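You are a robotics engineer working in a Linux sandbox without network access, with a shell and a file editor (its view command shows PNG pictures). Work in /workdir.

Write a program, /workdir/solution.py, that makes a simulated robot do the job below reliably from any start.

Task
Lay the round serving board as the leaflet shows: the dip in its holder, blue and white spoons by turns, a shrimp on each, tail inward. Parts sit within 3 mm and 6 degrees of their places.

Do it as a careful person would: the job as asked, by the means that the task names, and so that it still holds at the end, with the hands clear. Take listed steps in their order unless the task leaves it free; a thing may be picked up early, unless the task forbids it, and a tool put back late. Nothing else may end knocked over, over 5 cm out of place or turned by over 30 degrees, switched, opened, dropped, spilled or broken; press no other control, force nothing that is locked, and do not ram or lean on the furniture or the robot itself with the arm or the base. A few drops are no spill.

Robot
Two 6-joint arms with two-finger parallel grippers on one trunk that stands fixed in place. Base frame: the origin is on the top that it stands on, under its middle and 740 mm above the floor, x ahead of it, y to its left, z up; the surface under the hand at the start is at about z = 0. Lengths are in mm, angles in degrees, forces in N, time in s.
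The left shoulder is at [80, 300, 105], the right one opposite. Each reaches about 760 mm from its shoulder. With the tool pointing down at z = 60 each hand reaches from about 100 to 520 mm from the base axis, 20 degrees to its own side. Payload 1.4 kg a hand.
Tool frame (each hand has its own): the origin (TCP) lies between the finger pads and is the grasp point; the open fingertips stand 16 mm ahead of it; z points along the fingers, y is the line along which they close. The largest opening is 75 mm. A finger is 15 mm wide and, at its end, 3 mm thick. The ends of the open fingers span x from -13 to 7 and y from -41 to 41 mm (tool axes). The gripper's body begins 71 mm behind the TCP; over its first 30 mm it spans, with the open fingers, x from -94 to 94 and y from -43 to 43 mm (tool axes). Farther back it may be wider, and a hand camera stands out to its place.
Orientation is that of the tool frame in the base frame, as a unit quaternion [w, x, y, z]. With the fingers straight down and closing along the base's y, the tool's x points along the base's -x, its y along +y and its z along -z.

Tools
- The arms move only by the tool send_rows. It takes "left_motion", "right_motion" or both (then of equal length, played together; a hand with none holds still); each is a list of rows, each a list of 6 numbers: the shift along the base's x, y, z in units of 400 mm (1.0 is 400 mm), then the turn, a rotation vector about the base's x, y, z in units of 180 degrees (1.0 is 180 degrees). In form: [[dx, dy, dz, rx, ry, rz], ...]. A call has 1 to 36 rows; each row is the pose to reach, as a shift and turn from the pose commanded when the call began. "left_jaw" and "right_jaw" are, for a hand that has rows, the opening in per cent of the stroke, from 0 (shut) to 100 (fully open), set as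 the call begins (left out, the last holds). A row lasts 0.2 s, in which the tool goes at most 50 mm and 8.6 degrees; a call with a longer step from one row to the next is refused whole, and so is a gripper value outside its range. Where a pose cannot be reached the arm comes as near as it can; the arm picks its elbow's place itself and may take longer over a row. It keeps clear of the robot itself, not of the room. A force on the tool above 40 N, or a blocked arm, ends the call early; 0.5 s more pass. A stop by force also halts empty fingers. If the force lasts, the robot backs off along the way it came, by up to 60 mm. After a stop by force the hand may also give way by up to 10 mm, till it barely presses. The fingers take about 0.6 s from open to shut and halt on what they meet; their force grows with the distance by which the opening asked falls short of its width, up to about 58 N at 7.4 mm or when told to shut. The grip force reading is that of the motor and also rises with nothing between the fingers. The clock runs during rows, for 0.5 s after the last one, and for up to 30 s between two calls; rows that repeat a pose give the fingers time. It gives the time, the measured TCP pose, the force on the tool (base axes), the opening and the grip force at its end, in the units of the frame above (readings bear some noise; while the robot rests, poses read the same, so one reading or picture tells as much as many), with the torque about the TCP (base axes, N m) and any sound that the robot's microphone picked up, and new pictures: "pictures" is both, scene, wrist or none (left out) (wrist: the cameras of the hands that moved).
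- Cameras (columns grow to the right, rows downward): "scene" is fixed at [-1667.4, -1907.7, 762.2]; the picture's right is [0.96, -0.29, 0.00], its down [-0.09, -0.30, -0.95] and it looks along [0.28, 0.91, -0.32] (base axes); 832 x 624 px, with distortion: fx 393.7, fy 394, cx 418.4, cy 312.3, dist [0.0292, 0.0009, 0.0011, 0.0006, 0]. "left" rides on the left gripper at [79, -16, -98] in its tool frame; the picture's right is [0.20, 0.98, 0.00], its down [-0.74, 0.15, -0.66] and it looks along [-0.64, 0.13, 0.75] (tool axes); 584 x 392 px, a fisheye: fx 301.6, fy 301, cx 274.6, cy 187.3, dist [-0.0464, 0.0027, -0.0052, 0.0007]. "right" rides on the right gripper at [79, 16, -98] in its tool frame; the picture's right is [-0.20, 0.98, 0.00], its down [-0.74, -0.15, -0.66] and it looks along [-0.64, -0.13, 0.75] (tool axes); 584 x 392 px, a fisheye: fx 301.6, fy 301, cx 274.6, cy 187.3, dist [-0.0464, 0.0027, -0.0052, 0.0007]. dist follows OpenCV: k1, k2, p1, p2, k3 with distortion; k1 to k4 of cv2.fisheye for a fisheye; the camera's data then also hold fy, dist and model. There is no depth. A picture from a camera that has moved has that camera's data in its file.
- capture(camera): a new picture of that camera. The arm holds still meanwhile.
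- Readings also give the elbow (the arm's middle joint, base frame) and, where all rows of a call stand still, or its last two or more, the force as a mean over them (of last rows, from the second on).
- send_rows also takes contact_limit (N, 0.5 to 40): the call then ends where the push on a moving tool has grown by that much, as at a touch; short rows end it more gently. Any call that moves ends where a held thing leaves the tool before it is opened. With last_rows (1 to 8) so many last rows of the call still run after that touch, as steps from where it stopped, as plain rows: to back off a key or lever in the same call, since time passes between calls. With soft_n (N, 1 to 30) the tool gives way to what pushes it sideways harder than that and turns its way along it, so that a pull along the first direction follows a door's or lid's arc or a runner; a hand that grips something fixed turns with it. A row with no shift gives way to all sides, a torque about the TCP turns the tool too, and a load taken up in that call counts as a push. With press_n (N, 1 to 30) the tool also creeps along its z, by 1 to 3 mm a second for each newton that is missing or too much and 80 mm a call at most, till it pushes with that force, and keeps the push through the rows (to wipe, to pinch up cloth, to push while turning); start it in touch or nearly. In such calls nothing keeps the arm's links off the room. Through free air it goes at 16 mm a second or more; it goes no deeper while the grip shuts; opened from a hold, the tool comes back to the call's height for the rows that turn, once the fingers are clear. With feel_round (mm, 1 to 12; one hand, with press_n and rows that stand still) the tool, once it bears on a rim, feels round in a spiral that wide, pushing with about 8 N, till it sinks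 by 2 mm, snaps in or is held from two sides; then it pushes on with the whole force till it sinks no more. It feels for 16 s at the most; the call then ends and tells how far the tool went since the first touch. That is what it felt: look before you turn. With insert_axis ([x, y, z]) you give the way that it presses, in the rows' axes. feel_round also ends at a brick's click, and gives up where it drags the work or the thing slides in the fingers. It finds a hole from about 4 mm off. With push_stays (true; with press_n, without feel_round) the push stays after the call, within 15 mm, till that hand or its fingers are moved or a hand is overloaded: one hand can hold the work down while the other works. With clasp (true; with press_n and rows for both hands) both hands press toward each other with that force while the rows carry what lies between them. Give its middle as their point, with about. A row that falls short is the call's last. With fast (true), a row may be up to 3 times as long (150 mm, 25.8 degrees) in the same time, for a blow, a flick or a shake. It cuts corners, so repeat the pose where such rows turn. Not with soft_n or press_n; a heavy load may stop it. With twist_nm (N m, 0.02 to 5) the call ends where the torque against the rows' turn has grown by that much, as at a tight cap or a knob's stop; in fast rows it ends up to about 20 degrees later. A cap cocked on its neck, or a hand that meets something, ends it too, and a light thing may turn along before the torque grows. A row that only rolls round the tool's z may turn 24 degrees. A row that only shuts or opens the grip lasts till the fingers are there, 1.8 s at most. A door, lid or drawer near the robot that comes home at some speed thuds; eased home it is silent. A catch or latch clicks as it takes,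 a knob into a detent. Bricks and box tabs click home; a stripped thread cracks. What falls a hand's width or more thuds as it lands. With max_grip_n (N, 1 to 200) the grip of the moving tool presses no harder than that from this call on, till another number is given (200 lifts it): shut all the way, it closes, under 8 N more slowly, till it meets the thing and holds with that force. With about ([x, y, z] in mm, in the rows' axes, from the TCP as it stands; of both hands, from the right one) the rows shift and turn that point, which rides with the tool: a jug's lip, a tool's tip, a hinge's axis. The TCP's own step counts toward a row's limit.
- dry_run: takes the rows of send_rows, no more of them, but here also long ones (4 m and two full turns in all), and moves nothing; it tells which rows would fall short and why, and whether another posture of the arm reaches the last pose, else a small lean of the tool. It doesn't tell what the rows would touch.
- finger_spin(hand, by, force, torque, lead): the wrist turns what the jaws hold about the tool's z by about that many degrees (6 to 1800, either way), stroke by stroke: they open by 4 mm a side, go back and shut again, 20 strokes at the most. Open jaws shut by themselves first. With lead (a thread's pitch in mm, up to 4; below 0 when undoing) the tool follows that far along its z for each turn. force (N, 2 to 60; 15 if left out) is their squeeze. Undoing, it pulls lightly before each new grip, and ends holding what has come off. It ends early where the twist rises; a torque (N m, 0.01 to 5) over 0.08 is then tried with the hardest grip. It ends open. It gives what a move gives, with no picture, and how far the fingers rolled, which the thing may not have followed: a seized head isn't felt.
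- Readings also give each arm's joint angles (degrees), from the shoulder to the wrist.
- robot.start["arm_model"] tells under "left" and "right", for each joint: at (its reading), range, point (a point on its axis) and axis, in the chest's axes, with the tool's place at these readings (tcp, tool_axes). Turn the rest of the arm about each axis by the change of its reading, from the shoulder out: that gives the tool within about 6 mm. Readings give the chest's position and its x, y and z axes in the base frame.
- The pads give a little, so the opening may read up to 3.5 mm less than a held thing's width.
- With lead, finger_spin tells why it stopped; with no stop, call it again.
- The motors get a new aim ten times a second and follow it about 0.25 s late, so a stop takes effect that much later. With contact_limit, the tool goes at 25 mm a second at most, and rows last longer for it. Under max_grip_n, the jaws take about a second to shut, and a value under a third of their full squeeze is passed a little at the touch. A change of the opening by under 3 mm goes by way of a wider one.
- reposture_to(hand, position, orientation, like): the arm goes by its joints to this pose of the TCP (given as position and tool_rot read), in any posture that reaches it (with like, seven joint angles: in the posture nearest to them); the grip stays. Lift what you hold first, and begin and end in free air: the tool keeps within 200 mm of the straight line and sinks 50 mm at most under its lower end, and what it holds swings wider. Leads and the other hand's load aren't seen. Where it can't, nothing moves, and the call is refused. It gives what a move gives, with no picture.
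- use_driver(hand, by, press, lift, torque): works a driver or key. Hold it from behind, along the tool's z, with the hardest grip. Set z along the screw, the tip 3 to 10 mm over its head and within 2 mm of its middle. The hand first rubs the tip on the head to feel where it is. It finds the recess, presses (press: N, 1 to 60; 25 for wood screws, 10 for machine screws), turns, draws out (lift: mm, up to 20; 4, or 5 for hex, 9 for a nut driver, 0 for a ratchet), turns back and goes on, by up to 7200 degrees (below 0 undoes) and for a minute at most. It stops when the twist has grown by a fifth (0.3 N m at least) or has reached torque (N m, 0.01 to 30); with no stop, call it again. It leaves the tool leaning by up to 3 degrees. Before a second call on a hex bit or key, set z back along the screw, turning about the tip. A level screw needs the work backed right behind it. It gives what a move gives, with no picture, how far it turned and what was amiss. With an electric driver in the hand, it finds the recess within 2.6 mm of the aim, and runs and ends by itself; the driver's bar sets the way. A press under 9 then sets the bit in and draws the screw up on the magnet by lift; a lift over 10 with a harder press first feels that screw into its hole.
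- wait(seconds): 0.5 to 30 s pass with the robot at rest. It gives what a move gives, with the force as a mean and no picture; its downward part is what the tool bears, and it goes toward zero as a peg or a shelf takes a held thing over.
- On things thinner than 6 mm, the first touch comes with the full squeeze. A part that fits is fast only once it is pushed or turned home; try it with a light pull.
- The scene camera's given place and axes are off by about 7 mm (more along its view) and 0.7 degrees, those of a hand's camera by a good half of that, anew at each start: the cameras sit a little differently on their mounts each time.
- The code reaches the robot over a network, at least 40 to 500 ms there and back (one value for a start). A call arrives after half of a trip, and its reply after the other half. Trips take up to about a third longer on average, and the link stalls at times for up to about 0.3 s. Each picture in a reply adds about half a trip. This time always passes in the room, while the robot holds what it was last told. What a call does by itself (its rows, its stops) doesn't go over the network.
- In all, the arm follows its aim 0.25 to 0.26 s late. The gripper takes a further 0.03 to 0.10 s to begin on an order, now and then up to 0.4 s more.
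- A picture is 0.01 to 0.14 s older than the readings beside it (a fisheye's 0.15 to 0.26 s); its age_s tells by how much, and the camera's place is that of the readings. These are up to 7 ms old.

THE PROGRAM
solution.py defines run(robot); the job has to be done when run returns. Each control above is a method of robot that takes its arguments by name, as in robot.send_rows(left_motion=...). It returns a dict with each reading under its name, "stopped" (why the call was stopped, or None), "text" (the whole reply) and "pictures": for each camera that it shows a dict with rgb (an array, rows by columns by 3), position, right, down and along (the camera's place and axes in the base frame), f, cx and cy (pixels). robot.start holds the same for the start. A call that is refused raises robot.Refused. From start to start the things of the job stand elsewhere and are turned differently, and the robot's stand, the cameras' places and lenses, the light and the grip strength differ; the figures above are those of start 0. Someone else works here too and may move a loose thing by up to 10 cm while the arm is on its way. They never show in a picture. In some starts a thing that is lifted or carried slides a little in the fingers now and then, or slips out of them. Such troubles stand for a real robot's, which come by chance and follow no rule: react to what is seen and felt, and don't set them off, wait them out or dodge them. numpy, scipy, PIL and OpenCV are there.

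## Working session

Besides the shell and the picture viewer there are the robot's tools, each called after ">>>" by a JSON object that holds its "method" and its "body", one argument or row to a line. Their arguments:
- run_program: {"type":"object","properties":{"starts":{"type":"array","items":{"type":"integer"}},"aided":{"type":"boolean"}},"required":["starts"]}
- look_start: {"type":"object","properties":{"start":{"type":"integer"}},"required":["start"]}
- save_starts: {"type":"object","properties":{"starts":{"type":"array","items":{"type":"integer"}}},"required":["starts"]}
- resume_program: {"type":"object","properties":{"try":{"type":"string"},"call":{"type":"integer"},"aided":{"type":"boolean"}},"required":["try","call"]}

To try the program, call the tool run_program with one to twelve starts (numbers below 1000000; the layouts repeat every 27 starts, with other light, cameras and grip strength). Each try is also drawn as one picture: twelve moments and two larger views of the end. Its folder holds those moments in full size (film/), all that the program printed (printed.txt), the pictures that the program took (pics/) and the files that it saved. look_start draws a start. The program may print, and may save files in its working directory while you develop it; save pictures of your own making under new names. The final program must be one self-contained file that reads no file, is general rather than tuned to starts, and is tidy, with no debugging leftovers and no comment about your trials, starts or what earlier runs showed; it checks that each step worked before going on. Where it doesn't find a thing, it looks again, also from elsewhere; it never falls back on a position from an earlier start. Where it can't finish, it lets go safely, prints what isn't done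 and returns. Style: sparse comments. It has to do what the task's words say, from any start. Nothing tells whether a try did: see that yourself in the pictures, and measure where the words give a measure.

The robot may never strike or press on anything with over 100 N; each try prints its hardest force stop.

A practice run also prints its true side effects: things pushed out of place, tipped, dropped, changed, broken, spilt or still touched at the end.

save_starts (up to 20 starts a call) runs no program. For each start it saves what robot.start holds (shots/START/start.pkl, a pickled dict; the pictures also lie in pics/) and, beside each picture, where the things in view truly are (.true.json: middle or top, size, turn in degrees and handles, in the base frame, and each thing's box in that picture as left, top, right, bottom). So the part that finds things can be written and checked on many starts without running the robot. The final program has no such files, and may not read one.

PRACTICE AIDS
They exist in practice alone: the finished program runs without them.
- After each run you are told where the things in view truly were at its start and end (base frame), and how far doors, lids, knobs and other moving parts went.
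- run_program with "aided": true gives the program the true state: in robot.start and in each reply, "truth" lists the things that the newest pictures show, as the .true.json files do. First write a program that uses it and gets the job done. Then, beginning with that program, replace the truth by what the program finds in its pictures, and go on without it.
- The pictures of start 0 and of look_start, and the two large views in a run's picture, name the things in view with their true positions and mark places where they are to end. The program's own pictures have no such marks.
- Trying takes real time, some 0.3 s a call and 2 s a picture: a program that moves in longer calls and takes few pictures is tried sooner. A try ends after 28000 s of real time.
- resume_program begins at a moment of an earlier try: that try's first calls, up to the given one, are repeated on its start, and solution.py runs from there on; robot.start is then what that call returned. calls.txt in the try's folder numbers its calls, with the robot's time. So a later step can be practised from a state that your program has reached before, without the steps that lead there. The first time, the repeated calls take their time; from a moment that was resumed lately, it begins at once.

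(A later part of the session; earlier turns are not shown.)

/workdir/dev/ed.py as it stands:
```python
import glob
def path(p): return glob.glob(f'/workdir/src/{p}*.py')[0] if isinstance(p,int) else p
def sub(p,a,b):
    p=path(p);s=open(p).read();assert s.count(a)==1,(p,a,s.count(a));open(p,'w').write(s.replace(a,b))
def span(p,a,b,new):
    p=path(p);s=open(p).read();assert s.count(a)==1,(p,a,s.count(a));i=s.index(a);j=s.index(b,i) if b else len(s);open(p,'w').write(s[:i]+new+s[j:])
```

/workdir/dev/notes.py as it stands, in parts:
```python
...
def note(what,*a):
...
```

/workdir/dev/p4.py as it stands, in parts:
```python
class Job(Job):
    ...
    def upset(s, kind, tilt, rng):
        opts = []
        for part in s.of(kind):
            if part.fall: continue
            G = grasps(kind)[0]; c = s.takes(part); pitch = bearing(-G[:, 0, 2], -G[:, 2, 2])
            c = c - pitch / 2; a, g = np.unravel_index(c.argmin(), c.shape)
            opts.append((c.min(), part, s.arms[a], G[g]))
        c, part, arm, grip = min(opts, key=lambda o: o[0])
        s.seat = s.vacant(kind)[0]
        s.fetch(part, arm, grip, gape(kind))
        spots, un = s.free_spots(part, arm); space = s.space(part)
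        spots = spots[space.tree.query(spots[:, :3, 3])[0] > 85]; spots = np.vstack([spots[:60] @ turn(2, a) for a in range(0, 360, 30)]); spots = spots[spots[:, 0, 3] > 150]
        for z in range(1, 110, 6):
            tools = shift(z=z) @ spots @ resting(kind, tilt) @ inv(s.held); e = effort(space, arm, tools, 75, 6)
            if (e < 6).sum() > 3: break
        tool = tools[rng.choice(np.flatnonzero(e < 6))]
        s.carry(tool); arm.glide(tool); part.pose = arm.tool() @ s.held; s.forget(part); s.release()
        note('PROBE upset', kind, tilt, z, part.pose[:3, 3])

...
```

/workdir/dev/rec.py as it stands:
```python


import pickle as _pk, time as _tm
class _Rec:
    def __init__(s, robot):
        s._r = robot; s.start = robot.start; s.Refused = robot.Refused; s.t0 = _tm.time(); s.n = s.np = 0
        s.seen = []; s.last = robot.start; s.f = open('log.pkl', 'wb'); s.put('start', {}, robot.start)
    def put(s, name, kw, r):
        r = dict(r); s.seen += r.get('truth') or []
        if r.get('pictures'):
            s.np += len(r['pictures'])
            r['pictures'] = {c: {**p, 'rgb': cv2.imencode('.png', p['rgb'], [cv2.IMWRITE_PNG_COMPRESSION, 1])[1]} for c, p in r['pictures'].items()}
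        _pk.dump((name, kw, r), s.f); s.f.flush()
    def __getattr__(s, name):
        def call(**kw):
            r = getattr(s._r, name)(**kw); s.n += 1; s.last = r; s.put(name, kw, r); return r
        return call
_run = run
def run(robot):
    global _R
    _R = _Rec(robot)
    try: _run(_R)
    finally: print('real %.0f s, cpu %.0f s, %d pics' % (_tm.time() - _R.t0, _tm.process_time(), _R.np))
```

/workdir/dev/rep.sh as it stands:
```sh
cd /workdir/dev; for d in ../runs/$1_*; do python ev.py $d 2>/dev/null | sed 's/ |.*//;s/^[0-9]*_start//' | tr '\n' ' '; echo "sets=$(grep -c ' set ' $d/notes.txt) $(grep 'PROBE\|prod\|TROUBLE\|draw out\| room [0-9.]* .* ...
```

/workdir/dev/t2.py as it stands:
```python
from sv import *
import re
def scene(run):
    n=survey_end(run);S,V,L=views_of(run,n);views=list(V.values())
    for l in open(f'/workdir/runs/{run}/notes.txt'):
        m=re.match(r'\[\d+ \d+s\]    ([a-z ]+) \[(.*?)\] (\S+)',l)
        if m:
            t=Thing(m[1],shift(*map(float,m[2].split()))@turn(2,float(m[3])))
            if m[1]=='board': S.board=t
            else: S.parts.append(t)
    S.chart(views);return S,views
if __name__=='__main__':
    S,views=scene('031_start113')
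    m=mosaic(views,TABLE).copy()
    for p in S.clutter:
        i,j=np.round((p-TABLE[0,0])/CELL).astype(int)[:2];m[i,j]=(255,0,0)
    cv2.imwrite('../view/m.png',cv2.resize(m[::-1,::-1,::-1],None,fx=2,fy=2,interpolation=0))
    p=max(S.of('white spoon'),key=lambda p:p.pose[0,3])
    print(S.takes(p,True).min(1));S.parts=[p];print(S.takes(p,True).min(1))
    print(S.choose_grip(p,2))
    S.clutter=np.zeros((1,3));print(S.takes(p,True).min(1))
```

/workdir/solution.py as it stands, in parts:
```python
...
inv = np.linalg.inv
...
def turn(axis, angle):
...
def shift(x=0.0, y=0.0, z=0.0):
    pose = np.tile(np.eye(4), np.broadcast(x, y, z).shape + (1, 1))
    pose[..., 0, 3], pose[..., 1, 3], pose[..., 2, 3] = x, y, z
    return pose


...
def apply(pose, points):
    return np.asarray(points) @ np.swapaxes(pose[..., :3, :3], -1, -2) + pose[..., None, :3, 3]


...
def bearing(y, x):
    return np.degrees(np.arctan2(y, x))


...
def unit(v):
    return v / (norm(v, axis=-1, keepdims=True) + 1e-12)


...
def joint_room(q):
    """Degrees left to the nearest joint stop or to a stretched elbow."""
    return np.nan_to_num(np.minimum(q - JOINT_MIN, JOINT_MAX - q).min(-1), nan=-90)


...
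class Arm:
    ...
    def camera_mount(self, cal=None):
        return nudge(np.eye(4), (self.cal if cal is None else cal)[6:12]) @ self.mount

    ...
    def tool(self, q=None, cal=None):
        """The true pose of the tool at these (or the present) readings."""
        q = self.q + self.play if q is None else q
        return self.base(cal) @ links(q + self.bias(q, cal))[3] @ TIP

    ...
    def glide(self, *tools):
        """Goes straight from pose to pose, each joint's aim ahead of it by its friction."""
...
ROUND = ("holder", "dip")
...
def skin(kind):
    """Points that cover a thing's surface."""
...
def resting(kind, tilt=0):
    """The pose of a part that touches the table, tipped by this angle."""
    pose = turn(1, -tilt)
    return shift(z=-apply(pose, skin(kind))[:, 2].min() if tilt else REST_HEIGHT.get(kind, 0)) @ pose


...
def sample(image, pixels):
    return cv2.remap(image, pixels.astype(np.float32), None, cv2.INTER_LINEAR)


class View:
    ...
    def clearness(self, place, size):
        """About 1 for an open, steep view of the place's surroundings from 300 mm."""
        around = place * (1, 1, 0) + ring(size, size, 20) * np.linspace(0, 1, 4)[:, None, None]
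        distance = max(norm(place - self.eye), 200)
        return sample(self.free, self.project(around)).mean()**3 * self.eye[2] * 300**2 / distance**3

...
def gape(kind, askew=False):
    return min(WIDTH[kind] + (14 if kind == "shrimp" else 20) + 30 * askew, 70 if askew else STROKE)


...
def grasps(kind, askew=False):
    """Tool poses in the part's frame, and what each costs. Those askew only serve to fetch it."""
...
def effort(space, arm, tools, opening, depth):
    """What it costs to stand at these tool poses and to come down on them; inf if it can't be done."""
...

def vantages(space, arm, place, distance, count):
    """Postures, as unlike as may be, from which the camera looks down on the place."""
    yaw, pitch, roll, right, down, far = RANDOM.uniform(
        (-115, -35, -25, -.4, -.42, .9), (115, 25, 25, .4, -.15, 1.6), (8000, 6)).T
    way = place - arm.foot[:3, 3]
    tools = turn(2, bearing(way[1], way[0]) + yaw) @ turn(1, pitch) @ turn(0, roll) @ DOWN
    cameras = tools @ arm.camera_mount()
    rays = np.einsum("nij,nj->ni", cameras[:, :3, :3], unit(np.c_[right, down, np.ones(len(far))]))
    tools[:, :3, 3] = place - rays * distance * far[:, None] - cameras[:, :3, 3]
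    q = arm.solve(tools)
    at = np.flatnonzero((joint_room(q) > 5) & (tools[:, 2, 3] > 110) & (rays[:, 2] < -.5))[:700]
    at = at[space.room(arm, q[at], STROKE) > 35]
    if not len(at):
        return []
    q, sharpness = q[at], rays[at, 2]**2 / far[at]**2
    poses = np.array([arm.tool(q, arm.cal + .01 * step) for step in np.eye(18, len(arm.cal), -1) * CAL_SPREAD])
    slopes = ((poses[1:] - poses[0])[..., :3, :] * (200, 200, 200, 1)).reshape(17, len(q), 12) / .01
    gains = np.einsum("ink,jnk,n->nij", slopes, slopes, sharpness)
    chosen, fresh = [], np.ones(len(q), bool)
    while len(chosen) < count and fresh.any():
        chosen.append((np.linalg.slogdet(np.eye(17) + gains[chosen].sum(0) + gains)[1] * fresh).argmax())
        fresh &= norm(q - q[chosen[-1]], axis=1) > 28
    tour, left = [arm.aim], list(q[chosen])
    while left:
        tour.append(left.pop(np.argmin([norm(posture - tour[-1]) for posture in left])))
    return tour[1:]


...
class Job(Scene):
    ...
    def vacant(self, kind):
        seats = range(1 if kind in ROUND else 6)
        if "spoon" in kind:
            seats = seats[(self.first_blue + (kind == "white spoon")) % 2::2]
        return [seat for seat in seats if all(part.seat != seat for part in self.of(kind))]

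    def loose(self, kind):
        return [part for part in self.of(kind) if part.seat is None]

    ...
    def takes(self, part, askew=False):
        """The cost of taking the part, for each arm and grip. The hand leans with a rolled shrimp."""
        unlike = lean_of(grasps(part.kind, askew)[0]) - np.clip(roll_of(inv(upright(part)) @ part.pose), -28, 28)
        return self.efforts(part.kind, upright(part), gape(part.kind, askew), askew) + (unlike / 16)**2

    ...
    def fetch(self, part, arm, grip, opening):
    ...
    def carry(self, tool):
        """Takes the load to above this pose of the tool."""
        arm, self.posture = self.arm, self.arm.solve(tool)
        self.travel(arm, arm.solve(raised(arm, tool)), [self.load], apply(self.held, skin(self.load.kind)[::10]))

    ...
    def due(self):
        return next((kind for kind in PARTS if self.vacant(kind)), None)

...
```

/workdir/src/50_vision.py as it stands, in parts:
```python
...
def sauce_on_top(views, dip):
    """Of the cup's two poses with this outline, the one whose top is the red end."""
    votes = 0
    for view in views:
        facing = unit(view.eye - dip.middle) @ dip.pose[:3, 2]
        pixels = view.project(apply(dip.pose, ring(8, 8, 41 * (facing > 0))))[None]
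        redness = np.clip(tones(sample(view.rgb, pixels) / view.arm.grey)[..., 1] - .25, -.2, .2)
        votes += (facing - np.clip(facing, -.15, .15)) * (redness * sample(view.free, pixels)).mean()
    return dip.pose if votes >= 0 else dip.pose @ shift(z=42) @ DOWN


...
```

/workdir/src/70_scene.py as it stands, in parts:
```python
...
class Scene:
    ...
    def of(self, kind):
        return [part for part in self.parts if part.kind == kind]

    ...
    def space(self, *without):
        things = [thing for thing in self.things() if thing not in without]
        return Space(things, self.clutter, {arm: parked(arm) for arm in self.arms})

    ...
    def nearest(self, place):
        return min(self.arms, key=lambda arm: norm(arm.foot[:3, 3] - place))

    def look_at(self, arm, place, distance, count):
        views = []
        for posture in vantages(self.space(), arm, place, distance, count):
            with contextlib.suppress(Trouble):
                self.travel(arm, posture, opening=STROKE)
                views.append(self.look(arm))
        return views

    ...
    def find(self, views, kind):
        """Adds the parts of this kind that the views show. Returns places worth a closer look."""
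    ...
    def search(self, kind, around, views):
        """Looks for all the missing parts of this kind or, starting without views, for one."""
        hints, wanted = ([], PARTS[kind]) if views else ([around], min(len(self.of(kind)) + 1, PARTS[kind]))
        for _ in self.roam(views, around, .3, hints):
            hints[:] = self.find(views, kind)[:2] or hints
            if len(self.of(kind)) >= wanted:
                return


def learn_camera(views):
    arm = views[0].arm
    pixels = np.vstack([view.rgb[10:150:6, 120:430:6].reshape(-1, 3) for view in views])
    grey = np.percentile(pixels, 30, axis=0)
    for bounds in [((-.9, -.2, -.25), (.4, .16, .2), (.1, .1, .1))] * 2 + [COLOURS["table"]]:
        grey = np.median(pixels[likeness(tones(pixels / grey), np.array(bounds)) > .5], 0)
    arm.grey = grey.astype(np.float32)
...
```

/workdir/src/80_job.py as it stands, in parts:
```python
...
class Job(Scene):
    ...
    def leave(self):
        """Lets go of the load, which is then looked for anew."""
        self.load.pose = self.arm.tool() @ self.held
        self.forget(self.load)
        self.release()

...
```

```bash
cd /workdir/dev; cat > a.py <<'E'
from ed import *
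sub(50,'''        votes += (facing - np.clip(facing, -.15, .15)) * (redness * sample(view.free, pixels)).mean()
''','''        votes += (facing - np.clip(facing, -.3, .3)) * redness.mean() * view.clearness(dip.middle, 25)
''')
sub(60,'def vantages(space, arm, place, distance, count):','def vantages(space, arm, place, distance, count, steepest):')
sub(60,'''    at = np.flatnonzero((joint_room(q) > 5) & (tools[:, 2, 3] > 110) & (rays[:, 2] < -.5))[:700]
''','''    downward = (rays[:, 2] < -.5) & (rays[:, 2] >= -steepest)
    at = np.flatnonzero((joint_room(q) > 5) & (tools[:, 2, 3] > 110) & downward)[:700]
''')
sub(70,'def look_at(self, arm, place, distance, count):','def look_at(self, arm, place, distance, count, steepest=1.0):')
sub(70,'arm, place, distance, count):\n            with','arm, place, distance, count, steepest):\n            with')
sub(70,'''            if len(self.of(kind)) >= wanted:
                return
''','''            if len(self.of(kind)) >= wanted:
                break
        for part in self.of(kind) if kind in ROUND and kind in self.lost else ():
            # Which end of it is the top shows only from aside.
            views += self.look_at(self.nearest(part.middle), part.middle, 210, 3, .82)
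            self.parts.remove(part)
            self.find(views, kind)
            if not self.of(kind):
                self.parts.append(part)
''')
E
python a.py; sed -i "s/    PLAN = .*/    PLAN = [('holder', 128), ('dip', 90), ('dip', 135), ('holder', 128)]/; s/range(1, 110, 6)/range(1, 140, 6)/" p4.py; cd ..; cat src/[1-8]0*.py dev/p4.py dev/notes.py dev/rec.py > solution.py; python -m py_compile solution.py; sed -n '/def find(self/,/^def learn/p' src/70_scene.py; cd dev; cat > u2.py <<'E'
from t2 import *
S,views=scene('035_start9')
for p in ((200,300,15),(480,300,15),(279,-77,30),(560,-280,20),(120,150,15)):
    arm=S.nearest(np.array(p));print(p,[(unit((arm.tool(q)@arm.camera_mount())[:3,3]-p)).round(2).tolist() for q in vantages(S.space(),arm,np.array(p,float),210,3,.82)])
E
python u2.py
```

```text
    def find(self, views, kind):
        """Adds the parts of this kind that the views show. Returns places worth a closer look."""
        doubtful = []
        if len(self.of(kind)) == PARTS[kind] or not views:
            return doubtful
        on_board = norm(TABLE - self.board.pose[:3, 3], axis=2, keepdims=True) < BOARD_RADIUS
        area, falls = TABLE + on_board * (0, 0, BOARD_TOP), FALLS.get(kind, ()) if kind in self.lost else ()
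        places = patches(views, area, kind)
        if kind == "dip" and falls:
            # A fallen cup may show only its china.
            places = np.vstack([places[:10], patches(views, area, "white spoon")])
        for place in self.own(places)[:25]:
            if any(norm(part.pose[:2, 3] - place[:2]) < 18 for part in self.of(kind)):
                continue
            fits = [recognise(views, kind, place, fall) for fall in (0, *falls)]
            thing, score = max(fits, key=lambda fit: fit[1] + .06 * (fit is fits[0]))
            if score < .35 or any(apart(part.pose, thing.pose) < 22 for part in self.of(kind)):
                continue
            if score < FOUND + .2 * all(view.clearness(place, 30) < .35 for view in views):
                doubtful.append((-score, *thing.middle))
                continue
            if kind == "dip" and falls:
                thing.pose = sauce_on_top(views, thing)
            note('  found', kind, place, [round(float(fit[1]), 2) for fit in fits], thing)
            self.parts.append(thing)
            if len(self.of(kind)) == PARTS[kind]:
                break
        return [np.array(entry[1:]) for entry in sorted(doubtful)]

    def roam(self, views, around, enough, hints=()):
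        """Adds views of the hinted places, then of all that are not yet seen well, nearest first."""
        grid = corners(np.arange(20, 600, 140), np.arange(-840, 841, 140), [15])
        grid = sorted(self.own(grid), key=lambda place: norm(place - around))
        visited = []
        while True:
            yield
            unseen = (p for p in grid if max((view.clearness(p, 70) for view in views), default=0) < enough)
            place = next((p for p in itertools.chain(hints, unseen) if all(norm(p - v) > 30 for v in visited)), None)
            if place is None or len(visited) > 30:
                return
            visited.append(place)
            arm = self.nearest(place)
            if norm(arm.foot[:2, 3] - place[:2]) < 680:
                views += self.look_at(arm, place, 220, 2)

    def search(self, kind, around, views):
        """Looks for all the missing parts of this kind or, starting without views, for one."""
        hints, wanted = ([], PARTS[kind]) if views else ([around], min(len(self.of(kind)) + 1, PARTS[kind]))
        for _ in self.roam(views, around, .3, hints):
            hints[:] = self.find(views, kind)[:2] or hints
            if len(self.of(kind)) >= wanted:
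                break
        for part in self.of(kind) if kind in ROUND and kind in self.lost else ():
            # Which end of it is the top shows only from aside.
            views += self.look_at(self.nearest(part.middle), part.middle, 210, 3, .82)
            self.parts.remove(part)
            self.find(views, kind)
            if not self.of(kind):
                self.parts.append(part)


def learn_camera(views):
(200, 300, 15) [[-0.5, 0.29, 0.82], [-0.15, 0.57, 0.81], [-0.46, -0.4, 0.79]]
(480, 300, 15) [[-0.52, 0.26, 0.81], [-0.56, -0.15, 0.82], [-0.49, 0.32, 0.81]]
(279, -77, 30) [[-0.27, -0.56, 0.78], [-0.5, -0.29, 0.82], [-0.58, 0.08, 0.81]]
(560, -280, 20) [[-0.58, -0.17, 0.8], [-0.53, -0.35, 0.77], [-0.57, 0.18, 0.8]]
(120, 150, 15) [[0.18, 0.61, 0.77], [-0.6, 0.15, 0.79], [-0.49, -0.31, 0.81]]
```

>>> {"method": "run_program", "body": {
  "starts": [36,2],
  "aided": true
}}

```text
start 36: the program ran to its end; ended at 490 s after 203 calls; force stops 0; side effects: none; picture: runs/037_start36/film.png
truly, at the start (base frame, mm): round serving board middle [279.0, -77.0, 12.0], turned -88.0 degrees; blue tasting spoon middle [65.0, 110.0, 17.0], turned -100.0 degrees; baked kataifi shrimp middle [308.0, -258.0, 14.0], turned 158.0 degrees; white tasting spoon middle [205.0, 319.0, 17.0], turned 112.0 degrees; baked kataifi shrimp middle [198.0, -394.0, 18.0], turned -71.0 degrees; blue tasting spoon middle [234.0, 164.0, 17.0], turned 78.0 degrees; baked kataifi shrimp middle [267.0, -377.0, 18.0], turned -103.0 degrees; white tasting spoon middle [295.0, 373.0, 17.0], turned 95.0 degrees; baked kataifi shrimp middle [253.0, -472.0, 18.0], turned -94.0 degrees; blue tasting spoon middle [364.0, 194.0, 17.0], turned -91.0 degrees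; baked kataifi shrimp middle [323.0, -384.0, 18.0], turned -95.0 degrees; white tasting spoon middle [473.0, 335.0, 17.0], turned 69.0 degrees; baked kataifi shrimp middle [424.0, -363.0, 14.0], turned -83.0 degrees; copper dip holder middle [481.0, 190.0, 14.0], turned -127.0 degrees; pepper dip cup middle [444.0, -274.0, 21.0], turned -94.0 degrees; aluminium oven tray middle [259.0, -425.0, 6.0], turned -97.0 degrees
truly, at the end (base frame, mm): round serving board middle [279.0, -77.0, 12.0], turned -88.0 degrees; blue tasting spoon middle [65.0, 110.0, 17.0], turned -100.0 degrees; baked kataifi shrimp middle [308.0, -258.0, 14.0], turned 158.0 degrees; white tasting spoon middle [205.0, 319.0, 17.0], turned 112.0 degrees; baked kataifi shrimp middle [198.0, -394.0, 18.0], turned -71.0 degrees; blue tasting spoon middle [234.0, 164.0, 17.0], turned 78.0 degrees; baked kataifi shrimp middle [267.0, -377.0, 18.0], turned -103.0 degrees; white tasting spoon middle [295.0, 373.0, 17.0], turned 95.0 degrees; baked kataifi shrimp middle [253.0, -472.0, 18.0], turned -94.0 degrees; blue tasting spoon middle [364.0, 194.0, 17.0], turned -91.0 degrees; baked kataifi shrimp middle [323.0, -384.0, 18.0], turned -95.0 degrees; white tasting spoon middle [473.0, 335.0, 17.0], turned 69.0 degrees; baked kataifi shrimp middle [424.0, -363.0, 14.0], turned -83.0 degrees; copper dip holder middle [379.0, 369.0, 14.0], turned -145.0 degrees; pepper dip cup middle [120.0, -558.0, 21.0], turned 31.0 degrees; domed brass lid middle [240.0, 650.0, 12.0], turned -90.0 degrees
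Not done: 1 x holder not in place.
Not done: 1 x dip not in place.
Not done: 3 x blue spoon not in place.
Not done: 3 x white spoon not in place.
Not done: 6 x shrimp not in place.
real 457 s, cpu 83 s, 103 pics

start 2: the program ran to its end; ended at 552 s after 217 calls; force stops 0; side effects: none; picture: runs/037_start2/film.png
truly, at the start (base frame, mm): round serving board middle [317.0, -366.0, 12.0], turned -87.0 degrees; baked kataifi shrimp middle [173.0, -667.0, 18.0], turned -99.0 degrees; white tasting spoon middle [168.0, 64.0, 17.0], turned -147.0 degrees; baked kataifi shrimp middle [146.0, -767.0, 18.0], turned 16.0 degrees; blue tasting spoon middle [273.0, -110.0, 17.0], turned 99.0 degrees; baked kataifi shrimp middle [287.0, -746.0, 18.0], turned 179.0 degrees; white tasting spoon middle [298.0, 32.0, 17.0], turned -63.0 degrees; baked kataifi shrimp middle [239.0, -816.0, 18.0], turned -174.0 degrees; blue tasting spoon middle [371.0, -116.0, 17.0], turned 97.0 degrees; baked kataifi shrimp middle [429.0, -565.0, 14.0], turned -123.0 degrees; white tasting spoon middle [479.0, 31.0, 17.0], turned -81.0 degrees; baked kataifi shrimp middle [479.0, -721.0, 14.0], turned -62.0 degrees; copper dip holder middle [458.0, -102.0, 14.0], turned -161.0 degrees; pepper dip cup middle [65.0, -508.0, 21.0], turned 12.0 degrees; brass crank middle [367.0, 338.0, 17.0], turned -78.0 degrees; domed brass lid middle [240.0, 350.0, 12.0], turned -90.0 degrees
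truly, at the end (base frame, mm): round serving board middle [317.0, -366.0, 12.0], turned -87.0 degrees; baked kataifi shrimp middle [174.0, -669.0, 18.0], turned -99.0 degrees; white tasting spoon middle [168.0, 64.0, 17.0], turned -147.0 degrees; baked kataifi shrimp middle [146.0, -769.0, 18.0], turned 16.0 degrees; baked kataifi shrimp middle [287.0, -749.0, 18.0], turned 179.0 degrees; white tasting spoon middle [298.0, 32.0, 17.0], turned -63.0 degrees; baked kataifi shrimp middle [239.0, -819.0, 18.0], turned -174.0 degrees; blue tasting spoon middle [371.0, -116.0, 17.0], turned 97.0 degrees; baked kataifi shrimp middle [429.0, -565.0, 14.0], turned -123.0 degrees; white tasting spoon middle [475.0, 30.0, 17.0], turned -106.0 degrees; baked kataifi shrimp middle [479.0, -721.0, 14.0], turned -62.0 degrees; copper dip holder middle [409.0, 206.0, 14.0], turned 105.0 degrees; pepper dip cup middle [52.0, -479.0, 21.0], turned -10.0 degrees; aluminium oven tray middle [219.0, -731.0, 6.0], turned -104.0 degrees; flanged mill foot middle [290.0, 610.0, 26.0], turned -90.0 degrees; steel spindle middle [300.0, 760.0, 84.0], turned -90.0 degrees
Not done: 1 x holder not in place.
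Not done: 1 x dip not in place.
Not done: 3 x blue spoon not in place.
Not done: 3 x white spoon not in place.
Not done: 6 x shrimp not in place.
real 514 s, cpu 121 s, 109 pics
```

```bash
cd /workdir; for s in 36 2; do grep -h "PROBE\|tip up\|TROUB\|prod\|found" runs/037_start$s/notes.txt | sed '1,14d; s/  */ /g; s/est-true.*tilt//' | cut -c1-120 | head -50; echo; done
```

```text
[63 170s] PROBE upset holder 128 85 [394.9 438.1 117.4]
[67 181s] found holder [368. 444. 0.] [0.85, 0.43, 0.73]  0.0/0 z [0.0, 28.0]
[73 194s] found holder [368. 448. 0.] [0.9, 0.32, 0.73]  0.0/0 z [0.0, 28.0]
[73 194s] PROBE now holder 1 []  0.0/0 z [0.0, 28.0]
[89 228s] PROBE upset dip 90 1 [ 492.8 -494.2 24.9]
[93 239s] found dip [ 476. -504. 0.] [0.39, 0.93, 0.39]  90.0/90 z [-5.0, 52.0]
[99 252s] found dip [ 456. -516. 0.] [0.4, 0.96, 0.41]  90.0/90 z [-5.0, 52.0]
[99 252s] PROBE now dip 1 [90]  90.0/90 z [-5.0, 52.0]
[99 252s] tip up dip 90 -9.65  90.0/90 z [-5.0, 52.0]
[118 295s] found dip [ 128. -556. 0.] [0.98, 0.31, 0.98]  0.0/0 z [0.0, 41.0]
[124 306s] found dip [ 128. -556. 0.] [0.99, 0.33, 0.99]  0.0/0 z [0.0, 41.0]
[124 306s] PROBE now dip 1 []  0.0/0 z [0.0, 41.0]
[134 326s] PROBE Trouble('the right arm has no clear way')
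[143 356s] found dip [ 128. -552. 0.] [0.92, 0.38, 0.92]  0.0/0 z [0.0, 41.0]
[149 367s] found dip [ 128. -556. 0.] [0.96, 0.46, 0.95]  0.0/0 z [0.0, 41.0]
[149 367s] PROBE now dip 1 []  0.0/0 z [0.0, 41.0]
[167 406s] PROBE upset holder 128 85 [505.7 472.8 117.9]
[171 419s] found holder [452. 476. 0.] [0.76, 0.31, 0.82]  180.0/180 z [0.0, 28.0]
[177 431s] found holder [448. 476. 0.] [0.82, 0.25, 0.9]  180.0/180 z [0.0, 28.0]
[177 431s] PROBE now holder 1 [180]  180.0/180 z [0.0, 28.0]
[177 431s] tip up holder 180 -8.66  180.0/180 z [0.0, 28.0]
[196 472s] found holder [376. 380. 0.] [0.93, 0.63, 0.81]  0.0/0 z [0.0, 28.0]
[202 485s] found holder [376. 376. 0.] [0.95, 0.24, 0.83]  0.0/0 z [0.0, 28.0]
[202 485s] PROBE now holder 1 []  0.0/0 z [0.0, 28.0]

[72 209s] PROBE upset holder 128 85 [360.7 146. 118.2]
[76 219s] found holder [392. 164. 0.] [0.94, 0.37, 0.79]  0.0/0 z [0.0, 28.0]
[82 229s] found holder [392. 160. 0.] [0.93, 0.3, 0.81]  0.0/0 z [0.0, 28.0]
[82 229s] PROBE now holder 1 []  0.0/0 z [0.0, 28.0]
[98 263s] PROBE upset dip 90 1 [ 290.2 -591.7 24.6]
[102 274s] found dip [ 268. -588. 0.] [0.37, 0.83, 0.38]  90.0/90 z [-5.0, 52.0]
[108 287s] found dip [ 248. -596. 0.] [0.32, 0.91, 0.29]  90.0/90 z [-5.0, 52.0]
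[108 287s] PROBE now dip 1 [90]  90.0/90 z [-5.0, 52.0]
[108 287s] tip up dip 90 -9.64  90.0/90 z [-5.0, 52.0]
[127 337s] found dip [ 60. -476. 0.] [0.98, 0.35, 0.98]  0.0/0 z [0.0, 41.0]
[133 352s] found dip [ 60. -480. 0.] [0.93, 0.39, 0.95]  0.0/0 z [0.0, 41.0]
[133 352s] PROBE now dip 1 []  0.0/0 z [0.0, 41.0]
[145 376s] PROBE Trouble('the right arm has no clear way')
[154 404s] found dip [ 52. -476. 0.] [0.91, 0.3, 0.91]  0.0/0 z [0.0, 41.0]
[160 417s] found dip [ 52. -480. 0.] [0.9, 0.35, 0.89]  0.0/0 z [0.0, 41.0]
[160 417s] PROBE now dip 1 []  0.0/0 z [0.0, 41.0]
[181 465s] PROBE upset holder 128 85 [497.3 179. 116.5]
[185 477s] found holder [452. 212. 0.] [0.95, 0.26, 0.95]  0.0/180 z [0.0, 28.0]
[191 490s] found holder [448. 212. 0.] [0.84, 0.21, 0.95]  180.0/180 z [0.0, 28.0]
[191 490s] PROBE now holder 1 [180]  180.0/180 z [0.0, 28.0]
[191 490s] tip up holder 180 -8.65  180.0/180 z [0.0, 28.0]
[210 533s] found holder [416. 212. 0.] [0.93, 0.5, 0.7]  0.0/0 z [0.0, 28.0]
[216 546s] found holder [416. 208. 0.] [0.94, 0.3, 0.82]  0.0/0 z [0.0, 28.0]
[216 546s] PROBE now holder 1 []  0.0/0 z [0.0, 28.0]
```

```bash
cd /workdir; sed -i 's/fit\[1\] + .06 \* (fit is/fit[1] + .03 * (fit is/' src/70_scene.py; cat > dev/p5.py <<'E'


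class Job(Job):
    upsets = ()

    def upset(s, kind, tilt, rng):
        opts = []
        for part in s.loose(kind):
            G = grasps(kind)[0]; c = s.takes(part) - bearing(-G[:, 0, 2], -G[:, 2, 2]) / 2
            a, g = np.unravel_index(c.argmin(), c.shape)
            opts.append((c.min(), part, s.arms[a], G[g]))
        c, part, arm, grip = min(opts, key=lambda o: o[0])
        s.seat = s.vacant(kind)[0]
        s.fetch(part, arm, grip, gape(kind))
        a, r, h = rng.uniform((0, 70, 0), (360, 120, 360), (1500, 3)).T
        spots = s.board.pose @ turn(2, a) @ shift(r, 0, 23) @ turn(2, h); space = s.space(part)
        for z in range(1, 140, 6):
            tools = shift(z=z) @ spots @ resting(kind, tilt) @ inv(s.held); e = effort(space, arm, tools, 75, 6)
            e[space.tree.query(apply(tools @ s.held, skin(kind)[::10]))[0].min(1) < 20] = 99
            if (e < 6).sum() > 3: break
        tool = tools[rng.choice(np.flatnonzero(e < 6))]
        s.carry(tool); arm.glide(tool); note('PROBE upset', kind, tilt, z, (arm.tool() @ s.held)[:3, 3])
        s.leave(); s.in_doubt = True

    def step(s):
        kind = s.due()
        if kind and 'spoon' in kind and kind not in s.upsets and s.load is None and not s.in_doubt and not s.missed and len(s.vacant(kind)) == (3 if 'white' in kind else 2):
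            s.upsets += (kind,); s.posture = None
            return s.upset(kind, 116, np.random.default_rng(1))
        super().step()
E
cat src/[1-8]0*.py dev/p5.py dev/notes.py dev/rec.py > solution.py; python -m py_compile solution.py
```

```text
(no output)
```

>>> {"method": "run_program", "body": {
  "starts": [11,16,6,26],
  "aided": true
}}

```text
start 11: the program crashed; ended at 536 s after 225 calls; force stops 0; side effects: none; picture: runs/038_start11/film.png
truly, at the start (base frame, mm): round serving board middle [264.0, -362.0, 12.0], turned -86.0 degrees; baked kataifi shrimp middle [102.0, -602.0, 18.0], turned -14.0 degrees; white tasting spoon middle [152.0, 33.0, 17.0], turned 14.0 degrees; baked kataifi shrimp middle [133.0, -756.0, 18.0], turned -23.0 degrees; blue tasting spoon middle [260.0, -125.0, 17.0], turned -113.0 degrees; baked kataifi shrimp middle [222.0, -618.0, 18.0], turned 32.0 degrees; white tasting spoon middle [261.0, 56.0, 17.0], turned 92.0 degrees; baked kataifi shrimp middle [202.0, -715.0, 18.0], turned -79.0 degrees; blue tasting spoon middle [391.0, -122.0, 17.0], turned 96.0 degrees; baked kataifi shrimp middle [419.0, -702.0, 14.0], turned 83.0 degrees; white tasting spoon middle [374.0, 89.0, 17.0], turned -10.0 degrees; baked kataifi shrimp middle [321.0, -753.0, 14.0], turned 23.0 degrees; copper dip holder middle [474.0, -77.0, 14.0], turned 32.0 degrees; pepper dip cup middle [404.0, -571.0, 21.0], turned 28.0 degrees; brass crank middle [367.0, 338.0, 17.0], turned -78.0 degrees; domed brass lid middle [240.0, 350.0, 12.0], turned -90.0 degrees
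truly, at the end (base frame, mm): round serving board middle [279.0, -362.0, 12.0], turned -86.0 degrees; blue tasting spoon middle [98.0, -136.0, 17.0], turned 57.0 degrees; baked kataifi shrimp middle [102.0, -602.0, 18.0], turned -14.0 degrees; white tasting spoon middle [152.0, 33.0, 17.0], turned 14.0 degrees; baked kataifi shrimp middle [133.0, -756.0, 18.0], turned -23.0 degrees; blue tasting spoon middle [278.0, -78.0, 17.0], turned -112.0 degrees; baked kataifi shrimp middle [222.0, -618.0, 18.0], turned 32.0 degrees; white tasting spoon middle [261.0, 56.0, 17.0], turned 92.0 degrees; baked kataifi shrimp middle [202.0, -715.0, 18.0], turned -79.0 degrees; blue tasting spoon middle [380.0, -293.0, 34.0], turned 34.0 degrees; baked kataifi shrimp middle [419.0, -702.0, 14.0], turned 83.0 degrees; white tasting spoon middle [374.0, 89.0, 17.0], turned -10.0 degrees; baked kataifi shrimp middle [321.0, -753.0, 14.0], turned 23.0 degrees; copper dip holder middle [280.0, -362.0, 31.0], turned -159.0 degrees; pepper dip cup middle [280.0, -362.0, 49.0], turned -76.0 degrees; aluminium oven tray middle [196.0, -668.0, 6.0], turned -82.0 degrees
Not done: 2 x blue spoon not in place.
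Not done: 3 x white spoon not in place.
Not done: 6 x shrimp not in place.
real 598 s, cpu 182 s, 107 pics
Traceback (most recent call last):
  File "solution.py", line 2145, in run
    try: _run(_R)
         ~~~~^^^^
  File "solution.py", line 2058, in run
    job.work()
    ~~~~~~~~^^
  File "solution.py", line 2033, in work
    self.step()
    ~~~~~~~~~^^
  File "solution.py", line 2092, in step
    super().step()
    ~~~~~~~~~~~~^^
  File "solution.py", line 2001, in step
    self.deliver()
    ~~~~~~~~~~~~^^
  File "solution.py", line 1835, in deliver
    relays = self.relays(part, seat, arm, grip, 0, arm.opening + 4)
  File "solution.py", line 1528, in relays
    rest = shift(z=max(3.5 - tip_height(poses[0] @ rest @ grips[0], opening), 0)) @ rest
                                        ^^^^^
NameError: name 'poses' is not defined. Did you mean: 'costs'?

start 16: the program crashed; ended at 565 s after 235 calls; force stops 0; side effects: none; picture: runs/038_start16/film.png
truly, at the start (base frame, mm): round serving board middle [313.0, 189.0, 12.0], turned -96.0 degrees; blue tasting spoon middle [127.0, 452.0, 17.0], turned -90.0 degrees; baked kataifi shrimp middle [230.0, -74.0, 18.0], turned -92.0 degrees; white tasting spoon middle [105.0, 667.0, 17.0], turned -179.0 degrees; baked kataifi shrimp middle [214.0, -165.0, 18.0], turned 58.0 degrees; blue tasting spoon middle [220.0, 441.0, 17.0], turned 81.0 degrees; baked kataifi shrimp middle [322.0, -103.0, 18.0], turned -15.0 degrees; white tasting spoon middle [262.0, 655.0, 17.0], turned 62.0 degrees; baked kataifi shrimp middle [276.0, -176.0, 18.0], turned -94.0 degrees; blue tasting spoon middle [414.0, 525.0, 17.0], turned 82.0 degrees; baked kataifi shrimp middle [412.0, -30.0, 14.0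], turned -43.0 degrees; white tasting spoon middle [419.0, 724.0, 17.0], turned 130.0 degrees; baked kataifi shrimp middle [486.0, -178.0, 14.0], turned -126.0 degrees; copper dip holder middle [546.0, 549.0, 14.0], turned 46.0 degrees; pepper dip cup middle [101.0, -41.0, 21.0], turned -93.0 degrees; aluminium oven tray middle [283.0, -129.0, 6.0], turned -97.0 degrees
truly, at the end (base frame, mm): round serving board middle [313.0, 189.0, 12.0], turned -96.0 degrees; baked kataifi shrimp middle [230.0, -74.0, 18.0], turned -92.0 degrees; white tasting spoon middle [102.0, 669.0, 17.0], turned -177.0 degrees; baked kataifi shrimp middle [214.0, -165.0, 18.0], turned 58.0 degrees; blue tasting spoon middle [325.0, 312.0, 34.0], turned 84.0 degrees; baked kataifi shrimp middle [322.0, -103.0, 18.0], turned -15.0 degrees; white tasting spoon middle [262.0, 655.0, 17.0], turned 62.0 degrees; baked kataifi shrimp middle [276.0, -176.0, 18.0], turned -94.0 degrees; blue tasting spoon middle [413.0, 117.0, 34.0], turned -36.0 degrees; baked kataifi shrimp middle [412.0, -30.0, 14.0], turned -43.0 degrees; white tasting spoon middle [419.0, 724.0, 17.0], turned 130.0 degrees; copper dip holder middle [313.0, 189.0, 31.0], turned 146.0 degrees; pepper dip cup middle [314.0, 189.0, 49.0], turned -40.0 degrees; spacer sleeve middle [85.0, -585.0, 31.0], turned -90.0 degrees; spacer sleeve middle [125.0, -530.0, 31.0], turned -90.0 degrees; black drive hub middle [95.0, -725.0, 7.0], turned -90.0 degrees
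Not done: 3 x white spoon not in place.
Not done: 6 x shrimp not in place.
real 730 s, cpu 255 s, 120 pics
Traceback (most recent call last):
  File "solution.py", line 2145, in run
    try: _run(_R)
         ~~~~^^^^
  File "solution.py", line 2058, in run
    job.work()
    ~~~~~~~~^^
  File "solution.py", line 2033, in work
    self.step()
    ~~~~~~~~~^^
  File "solution.py", line 2092, in step
    super().step()
    ~~~~~~~~~~~~^^
  File "solution.py", line 2001, in step
    self.deliver()
    ~~~~~~~~~~~~^^
  File "solution.py", line 1835, in deliver
    relays = self.relays(part, seat, arm, grip, 0, arm.opening + 4)
  File "solution.py", line 1528, in relays
    rest = shift(z=max(3.5 - tip_height(poses[0] @ rest @ grips[0], opening), 0)) @ rest
                                        ^^^^^
NameError: name 'poses' is not defined. Did you mean: 'costs'?

start 6: the program crashed; ended at 978 s after 422 calls; force stops 0; side effects: none; picture: runs/038_start6/film.png
truly, at the start (base frame, mm): round serving board middle [327.0, -269.0, 12.0], turned -100.0 degrees; blue tasting spoon middle [65.0, -137.0, 17.0], turned -141.0 degrees; baked kataifi shrimp middle [144.0, -519.0, 18.0], turned -87.0 degrees; white tasting spoon middle [149.0, -4.0, 17.0], turned 144.0 degrees; baked kataifi shrimp middle [142.0, -615.0, 18.0], turned -96.0 degrees; blue tasting spoon middle [294.0, -14.0, 17.0], turned -102.0 degrees; baked kataifi shrimp middle [204.0, -522.0, 18.0], turned -98.0 degrees; white tasting spoon middle [216.0, 144.0, 17.0], turned -79.0 degrees; baked kataifi shrimp middle [198.0, -618.0, 18.0], turned -89.0 degrees; blue tasting spoon middle [391.0, -22.0, 17.0], turned 94.0 degrees; baked kataifi shrimp middle [262.0, -594.0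, 18.0], turned 104.0 degrees; white tasting spoon middle [358.0, 133.0, 17.0], turned 107.0 degrees; baked kataifi shrimp middle [372.0, -757.0, 14.0], turned 17.0 degrees; copper dip holder middle [463.0, -47.0, 14.0], turned -89.0 degrees; pepper dip cup middle [428.0, -549.0, 21.0], turned -12.0 degrees; brass crank middle [367.0, 438.0, 17.0], turned -78.0 degrees
truly, at the end (base frame, mm): round serving board middle [327.0, -269.0, 12.0], turned -100.0 degrees; blue tasting spoon middle [348.0, -146.0, 34.0], turned 82.0 degrees; baked kataifi shrimp middle [144.0, -519.0, 18.0], turned -87.0 degrees; white tasting spoon middle [231.0, -191.0, 34.0], turned 141.0 degrees; baked kataifi shrimp middle [142.0, -615.0, 18.0], turned -96.0 degrees; blue tasting spoon middle [210.0, -313.0, 34.0], turned -160.0 degrees; baked kataifi shrimp middle [204.0, -522.0, 18.0], turned -98.0 degrees; white tasting spoon middle [258.0, -18.0, 11.0], turned -51.0 degrees; baked kataifi shrimp middle [198.0, -618.0, 18.0], turned -89.0 degrees; blue tasting spoon middle [421.0, -348.0, 34.0], turned -39.0 degrees; baked kataifi shrimp middle [262.0, -594.0, 18.0], turned 104.0 degrees; white tasting spoon middle [358.0, 132.0, 17.0], turned 108.0 degrees; baked kataifi shrimp middle [372.0, -757.0, 14.0], turned 17.0 degrees; copper dip holder middle [327.0, -269.0, 31.0], turned 9.0 degrees; pepper dip cup middle [328.0, -270.0, 49.0], turned 25.0 degrees; aluminium oven tray middle [201.0, -571.0, 6.0], turned -92.0 degrees
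Not done: 2 x white spoon not in place.
Not done: 6 x shrimp not in place.
real 989 s, cpu 205 s, 201 pics
Traceback (most recent call last):
  File "solution.py", line 2145, in run
    try: _run(_R)
         ~~~~^^^^
  File "solution.py", line 2058, in run
    job.work()
    ~~~~~~~~^^
  File "solution.py", line 2033, in work
    self.step()
    ~~~~~~~~~^^
  File "solution.py", line 2092, in step
    super().step()
    ~~~~~~~~~~~~^^
  File "solution.py", line 2001, in step
    self.deliver()
    ~~~~~~~~~~~~^^
  File "solution.py", line 1835, in deliver
    relays = self.relays(part, seat, arm, grip, 0, arm.opening + 4)
  File "solution.py", line 1528, in relays
    rest = shift(z=max(3.5 - tip_height(poses[0] @ rest @ grips[0], opening), 0)) @ rest
                                        ^^^^^
NameError: name 'poses' is not defined. Did you mean: 'costs'?

start 26: the program crashed; ended at 993 s after 434 calls; force stops 0; side effects: none; picture: runs/038_start26/film.png
truly, at the start (base frame, mm): round serving board middle [327.0, 239.0, 12.0], turned -98.0 degrees; blue tasting spoon middle [107.0, 481.0, 17.0], turned 84.0 degrees; baked kataifi shrimp middle [160.0, -1.0, 18.0], turned -89.0 degrees; white tasting spoon middle [103.0, 632.0, 17.0], turned 5.0 degrees; baked kataifi shrimp middle [136.0, -107.0, 18.0], turned -62.0 degrees; blue tasting spoon middle [282.0, 486.0, 17.0], turned 67.0 degrees; baked kataifi shrimp middle [221.0, -6.0, 18.0], turned -100.0 degrees; white tasting spoon middle [248.0, 649.0, 17.0], turned 91.0 degrees; baked kataifi shrimp middle [323.0, -274.0, 14.0], turned 20.0 degrees; blue tasting spoon middle [471.0, 530.0, 17.0], turned 63.0 degrees; baked kataifi shrimp middle [277.0, -10.0, 18.0], turned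 -92.0 degrees; white tasting spoon middle [499.0, 682.0, 17.0], turned -40.0 degrees; baked kataifi shrimp middle [471.0, -194.0, 14.0], turned 138.0 degrees; copper dip holder middle [582.0, 508.0, 14.0], turned 107.0 degrees; pepper dip cup middle [375.0, -36.0, 21.0], turned -151.0 degrees; aluminium oven tray middle [216.0, -54.0, 6.0], turned -94.0 degrees
truly, at the end (base frame, mm): round serving board middle [327.0, 239.0, 12.0], turned -98.0 degrees; baked kataifi shrimp middle [165.0, 0.0, 18.0], turned -87.0 degrees; white tasting spoon middle [311.0, 116.0, 34.0], turned -97.0 degrees; baked kataifi shrimp middle [143.0, -106.0, 18.0], turned -60.0 degrees; blue tasting spoon middle [344.0, 363.0, 34.0], turned 82.0 degrees; baked kataifi shrimp middle [225.0, -3.0, 18.0], turned -98.0 degrees; white tasting spoon middle [440.0, 286.0, 34.0], turned 22.0 degrees; baked kataifi shrimp middle [323.0, -274.0, 14.0], turned 20.0 degrees; blue tasting spoon middle [424.0, 164.0, 34.0], turned -38.0 degrees; baked kataifi shrimp middle [281.0, -5.0, 18.0], turned -91.0 degrees; white tasting spoon middle [499.0, 682.0, 17.0], turned -40.0 degrees; baked kataifi shrimp middle [471.0, -194.0, 14.0], turned 138.0 degrees; copper dip holder middle [327.0, 239.0, 31.0], turned 98.0 degrees; pepper dip cup middle [326.0, 240.0, 49.0], turned 8.0 degrees; spacer sleeve middle [85.0, -585.0, 31.0], turned -90.0 degrees; spacer sleeve middle [125.0, -530.0, 31.0], turned -90.0 degrees
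Not done: 1 x white spoon not in place.
Not done: 6 x shrimp not in place.
real 1011 s, cpu 229 s, 208 pics
Traceback (most recent call last):
  File "solution.py", line 2145, in run
    try: _run(_R)
         ~~~~^^^^
  File "solution.py", line 2058, in run
    job.work()
    ~~~~~~~~^^
  File "solution.py", line 2033, in work
    self.step()
    ~~~~~~~~~^^
  File "solution.py", line 2092, in step
    super().step()
    ~~~~~~~~~~~~^^
  File "solution.py", line 2018, in step
    self.tackle(*self.plan(kind))
    ~~~~~~~~~~~^^^^^^^^^^^^^^^^^^
  File "solution.py", line 1696, in tackle
    elif choice := self.choose_grip(part, seat):
                   ~~~~~~~~~~~~~~~~^^^^^^^^^^^^
  File "solution.py", line 1500, in choose_grip
    relays = self.relays(part, seat, arm, grasps(kind, askew)[0][at], cost[at], gape(kind))
  File "solution.py", line 1528, in relays
    rest = shift(z=max(3.5 - tip_height(poses[0] @ rest @ grips[0], opening), 0)) @ rest
                                        ^^^^^
NameError: name 'poses' is not defined. Did you mean: 'costs'?
```

```bash
cd /workdir; sh dev/rep.sh 038 0; for s in 11 16 6 26; do grep -h "PROBE\|tip up\|TROUB\|prod\|found" runs/038_start$s/notes.txt | sed '1,14d; s/  */ /g; s/est-true.*tilt//; s/ z \[.*//' | cut -c1-100 | head -22; echo; done
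```

```text
11 n=3 alt worst 1.4 mm 0 deg sets=3 
16 n=5 alt worst 1.0 mm 0 deg sets=5 
26 n=7 alt worst 1.7 mm 1 deg sets=7 
6 n=6 alt worst 2.0 mm 2 deg sets=6 
[173 401s] TROUBLE Astray('the blue spoon is not where it was')
[178 413s] found blue spoon [296. -48. 0.] [0.94, 0.7]  0.0/0
[217 486s] TROUBLE ValueError('a cannot be empty unless no samples are taken')

[158 367s] TROUBLE ValueError('a cannot be empty unless no samples are taken')
[226 533s] TROUBLE Trouble('stopped in row 10 (left hand): the arm was blocked (forearm on something

[162 401s] PROBE upset blue spoon 116 31 [ 313.9 -358.5 89.7]
[177 436s] found blue spoon [ 300. -376. 23.] [0.75, 0.84]  178.8/180
[177 436s] tip up blue spoon 172 1.42  178.8/180
[207 500s] found blue spoon [ 372. -548. 0.] [0.45, 0.93]  172.0/171
[233 546s] tip up blue spoon 172 -9.02  172.0/171
[254 593s] found blue spoon [ 24. -688. 0.] [0.89, 0.74]  0.0/0
[302 693s] PROBE upset white spoon 116 25 [ 263.4 -180.5 83.5]
[317 728s] found white spoon [ 232. -172. 0.] [0.77, 0.87]  174.4/174
[317 728s] tip up white spoon 172 1.72  174.4/174
[336 776s] found white spoon [248. 4. 0.] [0.43, 0.97]  172.0/171
[336 776s] tip up white spoon 172 -9.0  172.0/171
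[350 808s] TROUBLE Trouble('stopped in row 24 (right hand): the held thing left the tool; the comman
[350 808s] TROUBLE Astray('the white spoon is not in the fingers')
[364 856s] found white spoon [ 152. -144. 0.] [0.62, 0.97]  172.0/171
[364 856s] tip up white spoon 172 0.81  172.0/171
[383 899s] found white spoon [256. 4. 0.] [0.38, 0.98]  172.0/171

[103 260s] TROUBLE Trouble('stopped in row 9 (left hand): the held thing left the tool; the commande
[103 260s] TROUBLE Astray('the dip is not in the fingers')
[115 286s] found dip [352. 60. 0.] [0.26, 0.79, 0.33]  90.0/90
[121 300s] found dip [320. 76. 0.] [0.43, 0.86, 0.41]  90.0/90
[121 300s] tip up dip 90 -9.2  90.0/90
[142 354s] found dip [ 52. 140. 0.] [0.95, 0.34, 0.95]  0.0/0
[148 377s] found dip [ 48. 136. 0.] [0.92, 0.39, 0.92]  0.0/0
[218 518s] PROBE upset blue spoon 116 31 [298.3 132.7 91.1]
[233 556s] found blue spoon [264. 120. 23.] [0.74, 0.84]  172.8/171
[233 556s] tip up blue spoon 172 -8.79  172.8/171
[238 575s] TROUBLE Astray('the blue spoon is not where it was')
[244 596s] found blue spoon [264. 120. 23.] [0.58, 0.75]  172.3/171
[244 596s] tip up blue spoon 172 -9.22  172.3/171
[268 652s] found blue spoon [ 188. -232. 0.] [0.94, 0.85]  0.0/0
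[341 801s] PROBE upset white spoon 116 31 [297.4 135.3 87.9]
[356 836s] found white spoon [256. 124. 23.] [0.53, 0.88]  170.6/172
[356 836s] tip up white spoon 172 -9.34  170.6/172
[380 891s] found white spoon [ 188. -240. 0.] [0.92, 0.77]  0.0/0
```

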